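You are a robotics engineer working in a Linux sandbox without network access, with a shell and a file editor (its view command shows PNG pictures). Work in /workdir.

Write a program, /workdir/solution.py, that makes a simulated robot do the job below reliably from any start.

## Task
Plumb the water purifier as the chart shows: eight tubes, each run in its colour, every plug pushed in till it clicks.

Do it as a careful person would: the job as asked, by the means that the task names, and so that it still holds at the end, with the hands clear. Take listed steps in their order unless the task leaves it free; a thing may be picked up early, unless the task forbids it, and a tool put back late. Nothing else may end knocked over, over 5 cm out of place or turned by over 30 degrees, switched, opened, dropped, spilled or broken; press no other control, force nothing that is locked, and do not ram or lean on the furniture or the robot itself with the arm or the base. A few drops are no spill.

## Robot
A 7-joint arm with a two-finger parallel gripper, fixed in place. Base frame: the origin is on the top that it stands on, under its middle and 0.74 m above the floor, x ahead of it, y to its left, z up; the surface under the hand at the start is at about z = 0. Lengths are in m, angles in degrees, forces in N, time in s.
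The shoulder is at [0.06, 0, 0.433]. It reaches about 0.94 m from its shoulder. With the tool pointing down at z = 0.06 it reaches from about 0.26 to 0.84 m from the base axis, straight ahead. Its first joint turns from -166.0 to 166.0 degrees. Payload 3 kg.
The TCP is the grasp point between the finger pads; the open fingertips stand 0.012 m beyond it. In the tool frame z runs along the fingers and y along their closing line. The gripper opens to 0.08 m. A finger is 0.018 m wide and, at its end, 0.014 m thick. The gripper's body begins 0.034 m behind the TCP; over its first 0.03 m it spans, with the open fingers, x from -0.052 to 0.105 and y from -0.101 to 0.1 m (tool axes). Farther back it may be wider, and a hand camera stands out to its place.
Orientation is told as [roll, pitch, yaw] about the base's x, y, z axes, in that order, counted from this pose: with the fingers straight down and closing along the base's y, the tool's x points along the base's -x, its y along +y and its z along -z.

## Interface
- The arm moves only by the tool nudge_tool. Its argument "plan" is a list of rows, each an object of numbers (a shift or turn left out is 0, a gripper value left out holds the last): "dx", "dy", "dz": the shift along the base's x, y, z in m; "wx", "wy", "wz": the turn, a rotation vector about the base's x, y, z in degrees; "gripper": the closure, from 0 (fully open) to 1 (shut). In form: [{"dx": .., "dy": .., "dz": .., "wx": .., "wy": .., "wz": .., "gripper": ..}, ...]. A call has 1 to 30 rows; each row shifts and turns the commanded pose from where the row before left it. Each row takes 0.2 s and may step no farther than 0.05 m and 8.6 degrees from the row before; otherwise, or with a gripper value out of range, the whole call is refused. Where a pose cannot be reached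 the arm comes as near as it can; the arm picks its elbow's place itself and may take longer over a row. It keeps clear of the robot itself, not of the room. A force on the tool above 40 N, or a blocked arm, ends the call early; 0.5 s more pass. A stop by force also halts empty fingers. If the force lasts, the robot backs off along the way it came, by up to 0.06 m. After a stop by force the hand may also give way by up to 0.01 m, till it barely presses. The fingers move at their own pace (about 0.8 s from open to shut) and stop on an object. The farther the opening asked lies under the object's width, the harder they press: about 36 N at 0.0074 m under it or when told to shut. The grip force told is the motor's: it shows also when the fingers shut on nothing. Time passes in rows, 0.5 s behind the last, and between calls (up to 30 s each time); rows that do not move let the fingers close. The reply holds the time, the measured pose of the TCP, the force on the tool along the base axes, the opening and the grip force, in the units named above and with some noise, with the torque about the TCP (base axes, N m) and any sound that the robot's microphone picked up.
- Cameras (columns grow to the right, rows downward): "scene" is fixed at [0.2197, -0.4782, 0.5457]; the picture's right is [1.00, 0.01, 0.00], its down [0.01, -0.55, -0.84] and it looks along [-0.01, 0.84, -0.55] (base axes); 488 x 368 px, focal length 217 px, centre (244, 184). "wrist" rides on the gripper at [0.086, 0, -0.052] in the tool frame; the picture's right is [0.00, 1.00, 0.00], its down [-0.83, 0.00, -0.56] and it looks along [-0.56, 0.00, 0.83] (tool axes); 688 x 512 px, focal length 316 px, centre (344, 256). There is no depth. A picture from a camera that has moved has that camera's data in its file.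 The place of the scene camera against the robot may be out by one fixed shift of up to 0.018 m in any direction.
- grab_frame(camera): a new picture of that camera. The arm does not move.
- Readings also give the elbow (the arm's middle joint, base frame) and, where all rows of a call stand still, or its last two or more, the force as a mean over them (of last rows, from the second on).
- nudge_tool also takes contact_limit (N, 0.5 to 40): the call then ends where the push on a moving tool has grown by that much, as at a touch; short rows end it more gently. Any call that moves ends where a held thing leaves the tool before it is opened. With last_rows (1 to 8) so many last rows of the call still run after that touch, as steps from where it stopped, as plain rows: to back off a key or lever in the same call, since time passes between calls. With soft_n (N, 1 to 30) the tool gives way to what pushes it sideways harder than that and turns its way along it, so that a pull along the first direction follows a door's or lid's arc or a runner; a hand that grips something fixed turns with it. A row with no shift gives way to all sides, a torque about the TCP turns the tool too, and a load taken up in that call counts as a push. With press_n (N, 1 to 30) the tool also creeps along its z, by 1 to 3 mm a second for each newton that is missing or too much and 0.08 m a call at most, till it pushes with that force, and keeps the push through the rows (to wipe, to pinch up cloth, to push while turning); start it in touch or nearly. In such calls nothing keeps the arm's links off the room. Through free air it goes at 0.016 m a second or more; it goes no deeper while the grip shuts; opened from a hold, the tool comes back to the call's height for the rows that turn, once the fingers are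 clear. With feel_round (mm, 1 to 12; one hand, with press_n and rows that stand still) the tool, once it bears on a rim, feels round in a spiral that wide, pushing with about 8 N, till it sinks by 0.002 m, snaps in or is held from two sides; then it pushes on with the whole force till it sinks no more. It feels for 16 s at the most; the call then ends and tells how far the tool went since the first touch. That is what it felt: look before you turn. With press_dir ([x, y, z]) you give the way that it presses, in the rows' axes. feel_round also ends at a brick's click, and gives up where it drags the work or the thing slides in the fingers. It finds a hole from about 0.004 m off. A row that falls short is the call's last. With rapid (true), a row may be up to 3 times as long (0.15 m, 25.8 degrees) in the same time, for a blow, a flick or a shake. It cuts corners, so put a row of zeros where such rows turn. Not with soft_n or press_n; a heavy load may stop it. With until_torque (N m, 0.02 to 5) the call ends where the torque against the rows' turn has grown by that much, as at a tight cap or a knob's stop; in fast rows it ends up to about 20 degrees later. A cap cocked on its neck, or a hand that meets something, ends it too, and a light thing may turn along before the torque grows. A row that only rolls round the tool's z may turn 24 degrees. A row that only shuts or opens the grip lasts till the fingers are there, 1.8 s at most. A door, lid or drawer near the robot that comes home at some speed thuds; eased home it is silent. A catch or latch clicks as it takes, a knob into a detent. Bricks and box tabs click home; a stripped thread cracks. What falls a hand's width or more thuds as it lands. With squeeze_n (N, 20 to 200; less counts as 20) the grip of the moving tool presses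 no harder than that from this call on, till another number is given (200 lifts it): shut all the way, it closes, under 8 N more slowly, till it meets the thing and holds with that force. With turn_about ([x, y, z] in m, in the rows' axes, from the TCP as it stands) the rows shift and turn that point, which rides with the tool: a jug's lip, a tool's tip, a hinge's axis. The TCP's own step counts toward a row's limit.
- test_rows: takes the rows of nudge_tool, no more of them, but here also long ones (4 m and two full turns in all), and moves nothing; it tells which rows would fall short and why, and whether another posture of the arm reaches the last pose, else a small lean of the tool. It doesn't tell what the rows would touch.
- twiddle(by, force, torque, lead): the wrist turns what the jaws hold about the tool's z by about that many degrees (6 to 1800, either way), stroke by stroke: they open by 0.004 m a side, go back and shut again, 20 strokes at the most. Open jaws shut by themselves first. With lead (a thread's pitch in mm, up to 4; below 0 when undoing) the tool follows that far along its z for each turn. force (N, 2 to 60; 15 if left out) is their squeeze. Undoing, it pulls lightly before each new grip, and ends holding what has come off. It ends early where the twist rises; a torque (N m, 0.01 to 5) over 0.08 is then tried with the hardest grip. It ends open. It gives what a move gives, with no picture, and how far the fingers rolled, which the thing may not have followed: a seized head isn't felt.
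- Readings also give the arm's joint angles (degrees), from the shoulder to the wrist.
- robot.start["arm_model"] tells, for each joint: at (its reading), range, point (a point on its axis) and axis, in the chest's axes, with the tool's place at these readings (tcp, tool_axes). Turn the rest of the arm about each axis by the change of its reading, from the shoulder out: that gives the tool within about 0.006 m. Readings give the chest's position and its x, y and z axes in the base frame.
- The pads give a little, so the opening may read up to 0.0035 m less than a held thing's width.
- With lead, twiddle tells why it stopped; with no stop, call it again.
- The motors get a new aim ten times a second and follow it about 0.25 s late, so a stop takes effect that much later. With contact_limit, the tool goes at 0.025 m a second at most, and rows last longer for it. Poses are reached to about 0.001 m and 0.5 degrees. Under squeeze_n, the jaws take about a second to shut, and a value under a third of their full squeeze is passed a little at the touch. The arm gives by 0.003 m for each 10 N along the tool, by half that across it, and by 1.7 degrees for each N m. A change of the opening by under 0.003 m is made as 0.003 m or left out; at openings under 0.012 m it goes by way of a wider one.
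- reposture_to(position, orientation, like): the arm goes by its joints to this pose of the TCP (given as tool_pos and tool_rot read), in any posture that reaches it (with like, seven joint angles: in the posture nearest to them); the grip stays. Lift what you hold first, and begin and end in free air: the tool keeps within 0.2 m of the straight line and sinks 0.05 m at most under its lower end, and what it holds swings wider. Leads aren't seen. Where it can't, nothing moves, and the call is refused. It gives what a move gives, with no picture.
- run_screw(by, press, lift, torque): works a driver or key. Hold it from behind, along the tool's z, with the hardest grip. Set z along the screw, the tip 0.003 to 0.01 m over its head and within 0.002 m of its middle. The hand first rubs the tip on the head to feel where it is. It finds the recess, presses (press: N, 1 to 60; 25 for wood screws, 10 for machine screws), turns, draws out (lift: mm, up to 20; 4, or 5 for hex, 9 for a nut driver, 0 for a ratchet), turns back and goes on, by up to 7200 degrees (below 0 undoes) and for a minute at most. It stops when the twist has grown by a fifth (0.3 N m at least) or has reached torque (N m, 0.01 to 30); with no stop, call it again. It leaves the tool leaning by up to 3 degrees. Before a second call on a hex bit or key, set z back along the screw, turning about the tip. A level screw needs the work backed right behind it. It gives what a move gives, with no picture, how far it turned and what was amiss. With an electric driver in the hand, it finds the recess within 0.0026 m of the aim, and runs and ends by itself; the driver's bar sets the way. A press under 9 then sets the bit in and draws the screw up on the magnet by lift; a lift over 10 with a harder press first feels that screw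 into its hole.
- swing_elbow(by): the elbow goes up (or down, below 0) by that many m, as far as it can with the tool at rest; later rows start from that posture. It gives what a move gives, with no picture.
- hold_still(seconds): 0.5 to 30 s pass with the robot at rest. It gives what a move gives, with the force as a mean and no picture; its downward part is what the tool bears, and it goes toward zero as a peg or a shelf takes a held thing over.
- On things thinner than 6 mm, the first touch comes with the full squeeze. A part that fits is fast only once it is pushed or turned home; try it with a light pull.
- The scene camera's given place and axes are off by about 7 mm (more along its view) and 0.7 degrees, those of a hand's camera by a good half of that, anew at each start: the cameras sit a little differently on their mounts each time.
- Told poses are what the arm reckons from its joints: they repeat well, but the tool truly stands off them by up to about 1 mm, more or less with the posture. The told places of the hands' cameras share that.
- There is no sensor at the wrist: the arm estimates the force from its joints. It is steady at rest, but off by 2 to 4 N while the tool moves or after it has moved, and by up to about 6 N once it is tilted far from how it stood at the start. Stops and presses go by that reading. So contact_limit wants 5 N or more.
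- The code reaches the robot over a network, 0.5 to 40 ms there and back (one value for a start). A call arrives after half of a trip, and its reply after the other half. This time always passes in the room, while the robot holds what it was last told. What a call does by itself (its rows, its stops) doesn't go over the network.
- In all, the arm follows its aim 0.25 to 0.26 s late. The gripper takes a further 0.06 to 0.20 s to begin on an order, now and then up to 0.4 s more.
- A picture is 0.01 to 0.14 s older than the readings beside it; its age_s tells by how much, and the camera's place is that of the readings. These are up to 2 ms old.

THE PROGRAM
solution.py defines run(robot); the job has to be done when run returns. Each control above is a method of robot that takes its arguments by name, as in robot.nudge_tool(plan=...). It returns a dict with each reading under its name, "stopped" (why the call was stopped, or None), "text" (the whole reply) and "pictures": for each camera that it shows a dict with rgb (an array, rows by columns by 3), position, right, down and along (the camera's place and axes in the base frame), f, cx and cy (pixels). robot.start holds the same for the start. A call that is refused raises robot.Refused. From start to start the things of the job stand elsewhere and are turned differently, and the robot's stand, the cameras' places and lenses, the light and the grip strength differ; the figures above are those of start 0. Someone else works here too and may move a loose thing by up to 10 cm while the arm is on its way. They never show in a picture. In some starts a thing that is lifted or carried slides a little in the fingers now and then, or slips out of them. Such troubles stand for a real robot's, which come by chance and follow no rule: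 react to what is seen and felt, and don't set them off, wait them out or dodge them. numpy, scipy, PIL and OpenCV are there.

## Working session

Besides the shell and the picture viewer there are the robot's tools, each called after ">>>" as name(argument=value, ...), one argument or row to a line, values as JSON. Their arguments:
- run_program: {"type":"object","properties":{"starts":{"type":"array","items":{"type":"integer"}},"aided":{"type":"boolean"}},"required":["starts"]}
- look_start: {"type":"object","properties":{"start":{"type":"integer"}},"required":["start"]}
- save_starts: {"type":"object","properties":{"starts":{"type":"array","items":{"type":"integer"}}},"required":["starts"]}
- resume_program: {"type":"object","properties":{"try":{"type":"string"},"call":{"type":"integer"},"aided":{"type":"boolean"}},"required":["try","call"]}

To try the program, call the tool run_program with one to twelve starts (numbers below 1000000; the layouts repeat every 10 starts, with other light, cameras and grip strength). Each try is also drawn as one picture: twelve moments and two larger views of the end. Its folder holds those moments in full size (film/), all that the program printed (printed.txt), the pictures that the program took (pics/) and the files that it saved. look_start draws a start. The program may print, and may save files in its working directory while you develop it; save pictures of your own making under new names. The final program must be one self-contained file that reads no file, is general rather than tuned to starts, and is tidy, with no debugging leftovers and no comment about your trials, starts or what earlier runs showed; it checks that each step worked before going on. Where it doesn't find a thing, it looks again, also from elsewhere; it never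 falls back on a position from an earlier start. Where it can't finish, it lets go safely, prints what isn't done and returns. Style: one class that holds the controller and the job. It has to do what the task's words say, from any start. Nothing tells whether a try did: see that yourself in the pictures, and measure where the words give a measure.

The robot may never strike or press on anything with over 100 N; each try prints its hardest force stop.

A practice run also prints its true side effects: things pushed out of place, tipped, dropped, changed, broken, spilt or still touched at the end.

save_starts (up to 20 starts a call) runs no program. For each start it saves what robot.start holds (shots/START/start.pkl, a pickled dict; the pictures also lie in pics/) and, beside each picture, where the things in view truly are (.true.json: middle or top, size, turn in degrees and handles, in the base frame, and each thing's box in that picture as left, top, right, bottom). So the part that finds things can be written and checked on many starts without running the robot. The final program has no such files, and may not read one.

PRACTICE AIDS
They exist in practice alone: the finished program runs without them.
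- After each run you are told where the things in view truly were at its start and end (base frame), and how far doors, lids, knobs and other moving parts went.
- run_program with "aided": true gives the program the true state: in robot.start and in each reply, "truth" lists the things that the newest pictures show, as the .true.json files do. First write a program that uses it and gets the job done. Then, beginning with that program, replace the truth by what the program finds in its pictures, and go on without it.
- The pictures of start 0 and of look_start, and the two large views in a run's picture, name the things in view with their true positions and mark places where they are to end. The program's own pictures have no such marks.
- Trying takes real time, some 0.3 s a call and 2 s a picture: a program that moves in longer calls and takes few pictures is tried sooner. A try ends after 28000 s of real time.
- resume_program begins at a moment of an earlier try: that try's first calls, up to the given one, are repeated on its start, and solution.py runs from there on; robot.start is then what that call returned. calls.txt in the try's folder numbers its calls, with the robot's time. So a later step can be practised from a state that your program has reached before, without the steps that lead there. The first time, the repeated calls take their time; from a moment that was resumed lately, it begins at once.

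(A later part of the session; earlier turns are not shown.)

>>> run_program(
  starts=[160,161,162,163,164,165,166,167,168,169],
)

```text
start 160: the program ran to its end; ended at 2140 s after 1337 calls; force stops 0; side effects: none; picture: runs/043_start160/film.png
truly, at the start (base frame, m): red tube middle [0.541, 0.308, 0.004]; stem plug middle [0.6, 0.201, 0.008], turned -163.0 degrees; stem plug middle [0.554, 0.186, 0.008], turned -163.0 degrees; yellow tube middle [0.618, 0.4, 0.004]; stem plug middle [0.727, 0.342, 0.008], turned -129.0 degrees; stem plug middle [0.696, 0.305, 0.008], turned -129.0 degrees; yellow tube middle [0.499, 0.188, 0.004]; stem plug middle [0.581, 0.098, 0.008], turned -149.0 degrees; stem plug middle [0.54, 0.073, 0.008], turned -149.0 degrees; yellow tube middle [0.371, 0.117, 0.007]; stem plug middle [0.413, 0.003, 0.008], turned -171.0 degrees; stem plug middle [0.364, -0.007, 0.007], turned -173.0 degrees; black tube middle [0.392, 0.143, 0.005]; stem plug middle [0.486, 0.065, 0.007], turned -140.0 degrees; stem plug middle [0.457, 0.042, 0.008], turned -136.0 degrees; blue tube middle [0.689, 0.357, 0.012]
truly, at the end (base frame, m): yellow tube middle [0.54, 0.139, 0.024]; yellow tube middle [0.589, 0.194, 0.022]; black tube middle [0.453, 0.059, 0.026]; stem plug middle [0.484, -0.073, 0.04], turned 45.0 degrees; blue tube middle [0.371, -0.028, 0.028]; stem plug middle [0.518, -0.04, 0.04], turned -135.0 degrees; stem plug middle [0.382, -0.175, 0.04], turned -136.0 degrees; blue tube middle [0.283, -0.111, 0.022]; stem plug middle [0.416, -0.141, 0.04], turned -135.0 degrees; stem plug middle [0.314, -0.243, 0.04], turned -135.0 degrees; blue tube middle [0.317, -0.077, 0.024]; stem plug middle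 [0.45, -0.108, 0.04], turned -135.0 degrees; stem plug middle [0.348, -0.209, 0.04], turned -135.0 degrees
Setback: the row of ports was not seen from end to end.
16 of 16 plugs are home.

start 161: the program ran to its end; ended at 2553 s after 1565 calls; force stops 1, the hardest at 40 N; side effects: none; picture: runs/043_start161/film.png
truly, at the start (base frame, m): red tube middle [0.232, 0.42, 0.004]; stem plug middle [0.33, 0.487, 0.008], turned -67.0 degrees; stem plug middle [0.344, 0.466, 0.008], turned -59.0 degrees; yellow tube middle [0.199, 0.514, 0.011]; stem plug middle [0.221, 0.629, 0.008], turned 176.0 degrees; stem plug middle [0.263, 0.614, 0.016], turned 141.0 degrees; yellow tube middle [0.183, 0.346, 0.006]; stem plug middle [0.286, 0.405, 0.008], turned 124.0 degrees; stem plug middle [0.3, 0.324, 0.01], turned 76.0 degrees; yellow tube middle [0.133, 0.214, 0.004]; stem plug middle [0.248, 0.253, 0.008], turned -82.0 degrees; stem plug middle [0.255, 0.211, 0.008], turned -82.0 degrees; black tube middle [0.195, 0.268, 0.005]; stem plug middle [0.317, 0.289, 0.008], turned -96.0 degrees; stem plug middle [0.312, 0.241, 0.008], turned -95.0 degrees; blue tube middle [0.165, 0.589, 0.006]
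truly, at the end (base frame, m): red tube middle [0.276, 0.62, 0.025]; stem plug middle [0.394, 0.67, 0.04], turned -90.0 degrees; stem plug middle [0.394, 0.574, 0.04], turned -90.0 degrees; yellow tube middle [0.284, 0.529, 0.025]; stem plug middle [0.394, 0.43, 0.04], turned 90.0 degrees; stem plug middle [0.394, 0.622, 0.04], turned 90.0 degrees; yellow tube middle [0.288, 0.454, 0.03]; stem plug middle [0.394, 0.526, 0.04], turned 91.0 degrees; stem plug middle [0.394, 0.382, 0.04], turned 90.0 degrees; yellow tube middle [0.284, 0.381, 0.023]; stem plug middle [0.394, 0.478, 0.04], turned -90.0 degrees; stem plug middle [0.394, 0.286, 0.04], turned -90.0 degrees; black tube middle [0.279, 0.256, 0.022]; stem plug middle [0.394, 0.334, 0.04], turned -90.0 degrees; stem plug middle [0.394, 0.19, 0.04], turned -90.0 degrees; blue tube middle [0.284, 0.142, 0.023]
16 of 16 plugs are home.

start 162: the program ran to its end; ended at 2171 s after 1382 calls; force stops 0; side effects: none; picture: runs/043_start162/film.png
truly, at the start (base frame, m): red tube middle [0.59, 0.333, 0.004]; stem plug middle [0.657, 0.23, 0.008], turned -159.0 degrees; stem plug middle [0.612, 0.212, 0.008], turned -158.0 degrees; yellow tube middle [0.568, 0.47, 0.004]; stem plug middle [0.652, 0.386, 0.014], turned -145.0 degrees; stem plug middle [0.639, 0.372, 0.008], turned -135.0 degrees; yellow tube middle [0.463, 0.294, 0.006]; stem plug middle [0.571, 0.251, 0.011], turned 75.0 degrees; stem plug middle [0.558, 0.222, 0.008], turned 47.0 degrees; yellow tube middle [0.324, 0.2, 0.004]; stem plug middle [0.397, 0.102, 0.008], turned -155.0 degrees; stem plug middle [0.354, 0.081, 0.008], turned -155.0 degrees; black tube middle [0.449, 0.199, 0.004]; stem plug middle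 [0.526, 0.104, 0.008], turned -154.0 degrees; stem plug middle [0.483, 0.082, 0.008], turned -151.0 degrees; blue tube middle [0.664, 0.428, 0.004]
truly, at the end (base frame, m): red tube middle [0.705, 0.385, 0.024]; stem plug middle [0.823, 0.337, 0.04], turned -135.0 degrees; stem plug middle [0.755, 0.269, 0.04], turned -135.0 degrees; yellow tube middle [0.541, 0.21, 0.023]; stem plug middle [0.687, 0.201, 0.04], turned -135.0 degrees; yellow tube middle [0.59, 0.266, 0.025]; stem plug middle [0.619, 0.133, 0.04], turned 45.0 degrees; stem plug middle [0.721, 0.235, 0.04], turned 45.0 degrees; yellow tube middle [0.642, 0.312, 0.025]; stem plug middle [0.789, 0.303, 0.04], turned -135.0 degrees; stem plug middle [0.653, 0.167, 0.04], turned -135.0 degrees; black tube middle [0.453, 0.129, 0.023]; stem plug middle [0.585, 0.099, 0.04], turned -135.0 degrees; stem plug middle [0.484, -0.003, 0.04], turned -135.0 degrees; blue tube middle [0.371, 0.041, 0.024]; stem plug middle [0.517, 0.031, 0.04], turned -134.0 degrees
16 of 16 plugs are home.

start 163: the program ran to its end; ended at 1997 s after 1297 calls; force stops 0; side effects: none; picture: runs/043_start163/film.png
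truly, at the start (base frame, m): red tube middle [0.419, 0.211, 0.004]; stem plug middle [0.527, 0.153, 0.008], turned -129.0 degrees; stem plug middle [0.497, 0.116, 0.008], turned -129.0 degrees; yellow tube middle [0.567, 0.271, 0.009]; stem plug middle [0.688, 0.269, 0.007], turned -97.0 degrees; stem plug middle [0.686, 0.254, 0.008], turned -90.0 degrees; yellow tube middle [0.409, 0.114, 0.004]; stem plug middle [0.507, 0.041, 0.008], turned -138.0 degrees; stem plug middle [0.472, 0.009, 0.008], turned -138.0 degrees; yellow tube middle [0.272, -0.01, 0.004]; stem plug middle [0.362, -0.094, 0.008], turned -144.0 degrees; stem plug middle [0.323, -0.122, 0.008], turned -144.0 degrees; black tube middle [0.339, 0.034, 0.004]; stem plug middle [0.446, -0.025, 0.008], turned -130.0 degrees; stem plug middle [0.415, -0.062, 0.008], turned -130.0 degrees; blue tube middle [0.557, 0.287, 0.009]
truly, at the end (base frame, m): red tube middle [0.634, 0.244, 0.023]; yellow tube middle [0.518, 0.123, 0.022]; yellow tube middle [0.47, 0.069, 0.023]; stem plug middle [0.481, -0.076, 0.04], turned -135.0 degrees; yellow tube middle [0.572, 0.171, 0.024]; black tube middle [0.382, -0.012, 0.024]; stem plug middle [0.514, -0.042, 0.04], turned -134.0 degrees; stem plug middle [0.413, -0.144, 0.04], turned -135.0 degrees; blue tube middle [0.301, -0.1, 0.027]; stem plug middle [0.311, -0.246, 0.04], turned 44.0 degrees; stem plug middle [0.446, -0.11, 0.04], turned 46.0 degrees; blue tube middle [0.213, -0.182, 0.022]; stem plug middle [0.345, -0.212, 0.04], turned -135.0 degrees; stem plug middle [0.243, -0.314, 0.04], turned -135.0 degrees; blue tube middle [0.247, -0.147, 0.023]; stem plug middle [0.379, -0.178, 0.04], turned -135.0 degrees
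Setback: something was under the hand.
16 of 16 plugs are home.

start 164: the simulator could not run this start; take another

start 165: the program ran to its end; ended at 2057 s after 1421 calls; force stops 0; side effects: none; picture: runs/043_start165/film.png
truly, at the start (base frame, m): red tube middle [0.257, -0.044, 0.004]; stem plug middle [0.356, 0.027, 0.008], turned -66.0 degrees; stem plug middle [0.369, -0.002, 0.008], turned -57.0 degrees; yellow tube middle [0.205, 0.084, 0.004]; stem plug middle [0.248, 0.199, 0.008], turned -32.0 degrees; stem plug middle [0.289, 0.173, 0.008], turned -32.0 degrees; yellow tube middle [0.345, -0.022, 0.005]; stem plug middle [0.455, 0.033, 0.007], turned -75.0 degrees; stem plug middle [0.467, -0.014, 0.007], turned -74.0 degrees; yellow tube middle [0.445, -0.241, 0.004]; stem plug middle [0.533, -0.155, 0.008], turned -57.0 degrees; stem plug middle [0.559, -0.196, 0.008], turned -57.0 degrees; black tube middle [0.503, -0.178, 0.01]; stem plug middle [0.53, -0.06, 0.008], turned -29.0 degrees; stem plug middle [0.572, -0.083, 0.008], turned -28.0 degrees; blue tube middle [0.307, 0.004, 0.012]
truly, at the end (base frame, m): yellow tube middle [0.372, 0.023, 0.022]; yellow tube middle [0.426, -0.025, 0.023]; stem plug middle [0.571, -0.014, 0.04], turned -46.0 degrees; yellow tube middle [0.324, 0.077, 0.024]; black tube middle [0.513, -0.116, 0.023]; stem plug middle [0.639, -0.082, 0.04], turned -45.0 degrees; blue tube middle [0.595, -0.195, 0.029]; stem plug middle [0.605, -0.048, 0.04], turned -45.0 degrees; stem plug middle [0.741, -0.184, 0.04], turned -45.0 degrees; blue tube middle [0.642, -0.249, 0.026]; stem plug middle [0.673, -0.116, 0.04], turned -45.0 degrees; stem plug middle [0.775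, -0.218, 0.04], turned -45.0 degrees; blue tube middle [0.676, -0.282, 0.022]; stem plug middle [0.707, -0.15, 0.04], turned -44.0 degrees; stem plug middle [0.809, -0.252, 0.04], turned -45.0 degrees
Setback: something was under the hand.
Setback: something was under the hand.
16 of 16 plugs are home.

start 166: the program ran to its end; ended at 2040 s after 1312 calls; force stops 0; side effects: none; picture: runs/043_start166/film.png
truly, at the start (base frame, m): red tube middle [0.483, 0.146, 0.005]; stem plug middle [0.596, 0.091, 0.007], turned -125.0 degrees; stem plug middle [0.563, 0.061, 0.007], turned -123.0 degrees; yellow tube middle [0.623, 0.329, 0.004]; stem plug middle [0.712, 0.245, 0.008], turned -144.0 degrees; stem plug middle [0.673, 0.217, 0.008], turned -144.0 degrees; yellow tube middle [0.352, 0.036, 0.006]; stem plug middle [0.465, 0.023, 0.012], turned 93.0 degrees; stem plug middle [0.466, -0.001, 0.01], turned 63.0 degrees; yellow tube middle [0.38, -0.145, 0.083]; stem plug middle [0.326, -0.069, 0.014], turned 40.0 degrees; stem plug middle [0.306, -0.083, 0.015], turned 63.0 degrees; black tube middle [0.297, -0.033, 0.007]; stem plug middle [0.414, -0.052, 0.008], turned 87.0 degrees; stem plug middle [0.404, -0.083, 0.01], turned 58.0 degrees; blue tube middle [0.456, 0.233, 0.004]
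truly, at the end (base frame, m): red tube middle [0.634, 0.244, 0.023]; stem plug middle [0.752, 0.196, 0.04], turned -135.0 degrees; stem plug middle [0.684, 0.128, 0.04], turned -135.0 degrees; yellow tube middle [0.518, 0.123, 0.023]; stem plug middle [0.65, 0.094, 0.04], turned -135.0 degrees; yellow tube middle [0.471, 0.069, 0.026]; stem plug middle [0.481, -0.076, 0.04], turned 44.0 degrees; yellow tube middle [0.571, 0.17, 0.024]; stem plug middle [0.718, 0.161, 0.04], turned -135.0 degrees; black tube middle [0.383, -0.011, 0.025]; stem plug middle [0.413, -0.144, 0.04], turned 45.0 degrees; blue tube middle [0.3, -0.1, 0.025]; stem plug middle [0.447, -0.11, 0.04], turned -135.0 degrees; stem plug middle [0.311, -0.246, 0.04], turned -135.0 degrees; blue tube middle [0.213, -0.181, 0.022]; stem plug middle [0.345, -0.212, 0.04], turned -135.0 degrees
16 of 16 plugs are home.

start 167: the program ran to its end; ended at 2055 s after 1333 calls; force stops 0; side effects: none; picture: runs/043_start167/film.png
truly, at the start (base frame, m): red tube middle [0.494, 0.268, 0.004]; stem plug middle [0.6, 0.204, 0.008], turned -132.0 degrees; stem plug middle [0.566, 0.17, 0.008], turned -132.0 degrees; yellow tube middle [0.675, 0.353, 0.004]; stem plug middle [0.792, 0.317, 0.008], turned -118.0 degrees; stem plug middle [0.769, 0.275, 0.008], turned -118.0 degrees; yellow tube middle [0.486, 0.155, 0.004]; stem plug middle [0.59, 0.09, 0.008], turned -133.0 degrees; stem plug middle [0.558, 0.055, 0.008], turned -133.0 degrees; yellow tube middle [0.304, 0.058, 0.006]; stem plug middle [0.391, -0.023, 0.008], turned -144.0 degrees; stem plug middle [0.372, -0.044, 0.008], turned -136.0 degrees; black tube middle [0.363, 0.093, 0.007]; stem plug middle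 [0.484, 0.067, 0.007], turned -112.0 degrees; stem plug middle [0.464, 0.029, 0.007], turned -110.0 degrees; blue tube middle [0.557, 0.324, 0.004]
truly, at the end (base frame, m): black tube middle [0.453, 0.058, 0.023]; stem plug middle [0.484, -0.073, 0.04], turned -135.0 degrees; blue tube middle [0.371, -0.029, 0.024]; stem plug middle [0.518, -0.039, 0.04], turned -135.0 degrees; stem plug middle [0.382, -0.175, 0.04], turned -136.0 degrees; blue tube middle [0.284, -0.111, 0.022]; stem plug middle [0.416, -0.141, 0.04], turned -135.0 degrees; stem plug middle [0.314, -0.243, 0.04], turned -135.0 degrees; blue tube middle [0.317, -0.077, 0.023]; stem plug middle [0.45, -0.107, 0.04], turned -135.0 degrees; stem plug middle [0.348, -0.209, 0.04], turned -135.0 degrees
16 of 16 plugs are home.

start 168: the program ran to its end; ended at 2758 s after 1701 calls; force stops 0; side effects: none; picture: runs/043_start168/film.png
truly, at the start (base frame, m): red tube middle [0.526, 0.355, 0.004]; stem plug middle [0.621, 0.276, 0.008], turned -140.0 degrees; stem plug middle [0.584, 0.248, 0.008], turned -141.0 degrees; yellow tube middle [0.538, 0.488, 0.004]; stem plug middle [0.65, 0.425, 0.008], turned -135.0 degrees; stem plug middle [0.569, 0.362, 0.008], turned -152.0 degrees; yellow tube middle [0.486, 0.263, 0.004]; stem plug middle [0.585, 0.191, 0.008], turned -137.0 degrees; stem plug middle [0.55, 0.158, 0.008], turned -137.0 degrees; yellow tube middle [0.347, 0.084, 0.004]; stem plug middle [0.445, 0.013, 0.008], turned -138.0 degrees; stem plug middle [0.413, -0.022, 0.008], turned -138.0 degrees; black tube middle [0.322, 0.174, 0.006]; stem plug middle [0.441, 0.147, 0.007], turned -115.0 degrees; stem plug middle [0.422, 0.102, 0.008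], turned -115.0 degrees; blue tube middle [0.625, 0.435, 0.011]
truly, at the end (base frame, m): red tube middle [0.705, 0.385, 0.023]; stem plug middle [0.823, 0.337, 0.04], turned -136.0 degrees; stem plug middle [0.755, 0.269, 0.04], turned -135.0 degrees; yellow tube middle [0.642, 0.312, 0.027]; stem plug middle [0.789, 0.303, 0.04], turned -135.0 degrees; stem plug middle [0.653, 0.167, 0.04], turned -135.0 degrees; yellow tube middle [0.541, 0.191, 0.044]; stem plug middle [0.687, 0.201, 0.04], turned -136.0 degrees; stem plug middle [0.552, 0.065, 0.04], turned -135.0 degrees; yellow tube middle [0.589, 0.265, 0.022]; stem plug middle [0.721, 0.235, 0.04], turned -135.0 degrees; stem plug middle [0.619, 0.133, 0.04], turned -135.0 degrees; black tube middle [0.453, 0.129, 0.027]; stem plug middle [0.484, -0.003, 0.04], turned 45.0 degrees; stem plug middle [0.585, 0.099, 0.04], turned 46.0 degrees; blue tube middle [0.371, 0.041, 0.028]
Setback: it slipped out of the fingers.
Setback: it slipped out of the fingers.
16 of 16 plugs are home.

start 169: the program ran to its end; ended at 2157 s after 1356 calls; force stops 0; side effects: none; picture: runs/043_start169/film.png
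truly, at the start (base frame, m): red tube middle [0.227, 0.272, 0.004]; stem plug middle [0.349, 0.267, 0.008], turned -104.0 degrees; stem plug middle [0.338, 0.22, 0.008], turned -104.0 degrees; yellow tube middle [0.235, 0.516, 0.004]; stem plug middle [0.357, 0.526, 0.008], turned -97.0 degrees; stem plug middle [0.352, 0.478, 0.008], turned -97.0 degrees; yellow tube middle [0.218, 0.162, 0.004]; stem plug middle [0.339, 0.18, 0.008], turned -93.0 degrees; stem plug middle [0.337, 0.132, 0.008], turned -93.0 degrees; yellow tube middle [0.233, -0.023, 0.004]; stem plug middle [0.355, -0.019, 0.008], turned -100.0 degrees; stem plug middle [0.347, -0.066, 0.008], turned -100.0 degrees; black tube middle [0.23, 0.072, 0.004]; stem plug middle [0.352, 0.09, 0.008], turned -93.0 degrees; stem plug middle [0.349, 0.042, 0.008], turned -93.0 degrees; blue tube middle [0.229, 0.398, 0.004]
truly, at the end (base frame, m): black tube middle [0.279, 0.061, 0.023]; stem plug middle [0.394, -0.01, 0.04], turned -90.0 degrees; blue tube middle [0.284, -0.059, 0.023]; stem plug middle [0.394, 0.038, 0.04], turned -90.0 degrees; stem plug middle [0.394, -0.154, 0.04], turned -90.0 degrees; blue tube middle [0.279, -0.131, 0.023]; stem plug middle [0.394, -0.058, 0.04], turned -90.0 degrees; stem plug middle [0.394, -0.202, 0.04], turned -90.0 degrees; blue tube middle [0.286, -0.154, 0.021]; stem plug middle [0.394, -0.106, 0.04], turned -89.0 degrees; stem plug middle [0.394, -0.25, 0.04], turned -90.0 degrees
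Setback: the fingers closed to 0.0168 m.
16 of 16 plugs are home.
```

>>> run_program(
  starts=[174],
)

```text
start 174: the program ran to its end; ended at 2041 s after 1331 calls; force stops 0; side effects: none; picture: runs/044_start174/film.png
truly, at the start (base frame, m): red tube middle [0.52, 0.312, 0.005]; stem plug middle [0.591, 0.213, 0.008], turned -155.0 degrees; stem plug middle [0.557, 0.198, 0.014], turned -151.0 degrees; yellow tube middle [0.583, 0.403, 0.004]; stem plug middle [0.703, 0.377, 0.008], turned -113.0 degrees; stem plug middle [0.684, 0.333, 0.008], turned -113.0 degrees; yellow tube middle [0.442, 0.206, 0.006]; stem plug middle [0.511, 0.112, 0.008], turned -155.0 degrees; stem plug middle [0.501, 0.098, 0.007], turned -142.0 degrees; yellow tube middle [0.348, 0.173, 0.004]; stem plug middle [0.425, 0.078, 0.008], turned -152.0 degrees; stem plug middle [0.383, 0.055, 0.008], turned -152.0 degrees; black tube middle [0.425, 0.104, 0.005]; stem plug middle [0.526, 0.031, 0.008], turned -144.0 degrees; stem plug middle [0.487, 0.003, 0.008], turned -144.0 degrees; blue tube middle [0.514, 0.211, 0.006]
truly, at the end (base frame, m): red tube middle [0.705, 0.314, 0.023]; yellow tube middle [0.589, 0.194, 0.022]; yellow tube middle [0.643, 0.242, 0.024]; yellow tube middle [0.54, 0.138, 0.022]; stem plug middle [0.552, -0.005, 0.04], turned -135.0 degrees; black tube middle [0.447, 0.051, 0.022]; stem plug middle [0.585, 0.029, 0.04], turned -135.0 degrees; stem plug middle [0.484, -0.073, 0.04], turned -136.0 degrees; blue tube middle [0.371, -0.03, 0.023]; stem plug middle [0.518, -0.039, 0.04], turned -135.0 degrees; stem plug middle [0.382, -0.175, 0.04], turned -135.0 degrees; blue tube middle [0.284, -0.111, 0.022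]; stem plug middle [0.416, -0.141, 0.04], turned -135.0 degrees; stem plug middle [0.314, -0.243, 0.04], turned -135.0 degrees; blue tube middle [0.317, -0.078, 0.023]; stem plug middle [0.45, -0.107, 0.04], turned -135.0 degrees
16 of 16 plugs are home.
```

```bash
cd /workdir; ls runs | tail -3; python3 fm.py 043_start160 043_start161 043_start162 043_start163 043_start165 043_start166 043_start167 043_start168 043_start169 $(ls runs | grep start174)
```

```text
043_start168
043_start169
044_start174
```

View /workdir/v/a.png

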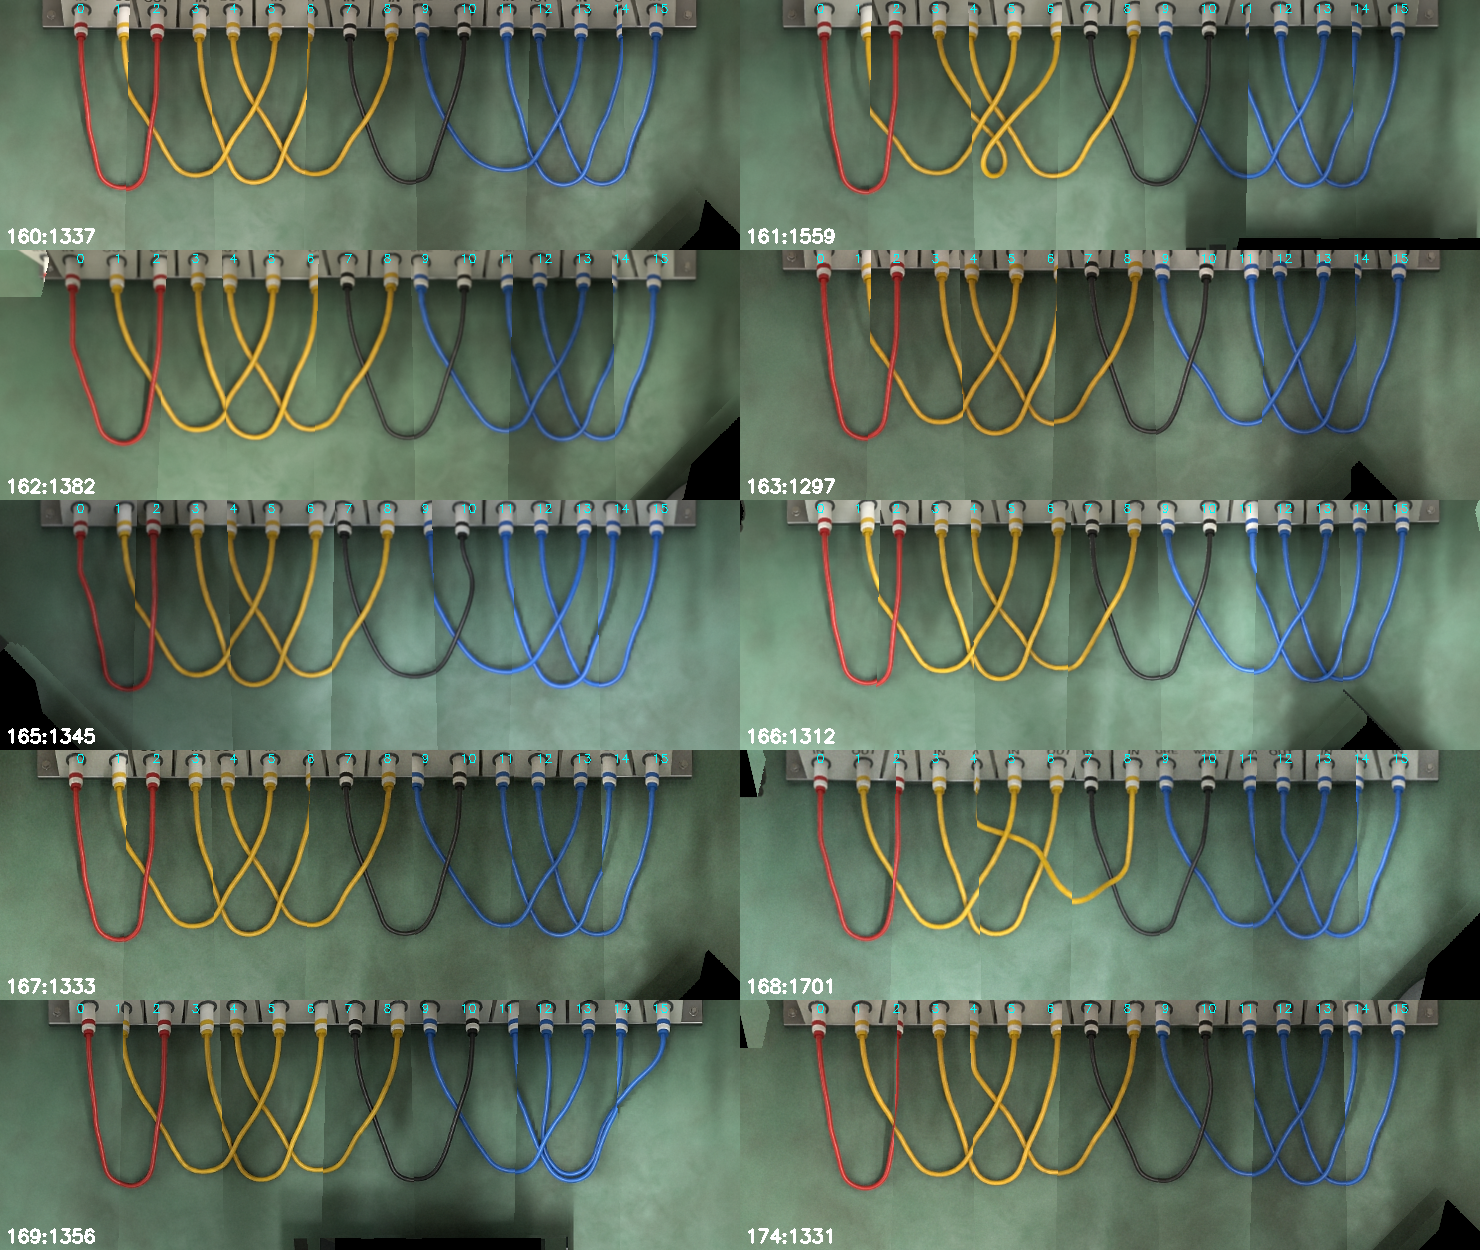

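```bash
cd /workdir && cmp solution.py runs/044_start174/solution.py && cmp solution.py runs/043_start160/solution.py && echo "solution.py is the tested file"; grep -cE "open\(|pickle|truth|self\.note|self\.keep" solution.py; grep -n "^class " solution.py; tail -3 solution.py
```

```text
solution.py is the tested file
0
712:class Plumber:

def run(robot):
    Plumber(robot).work()
```

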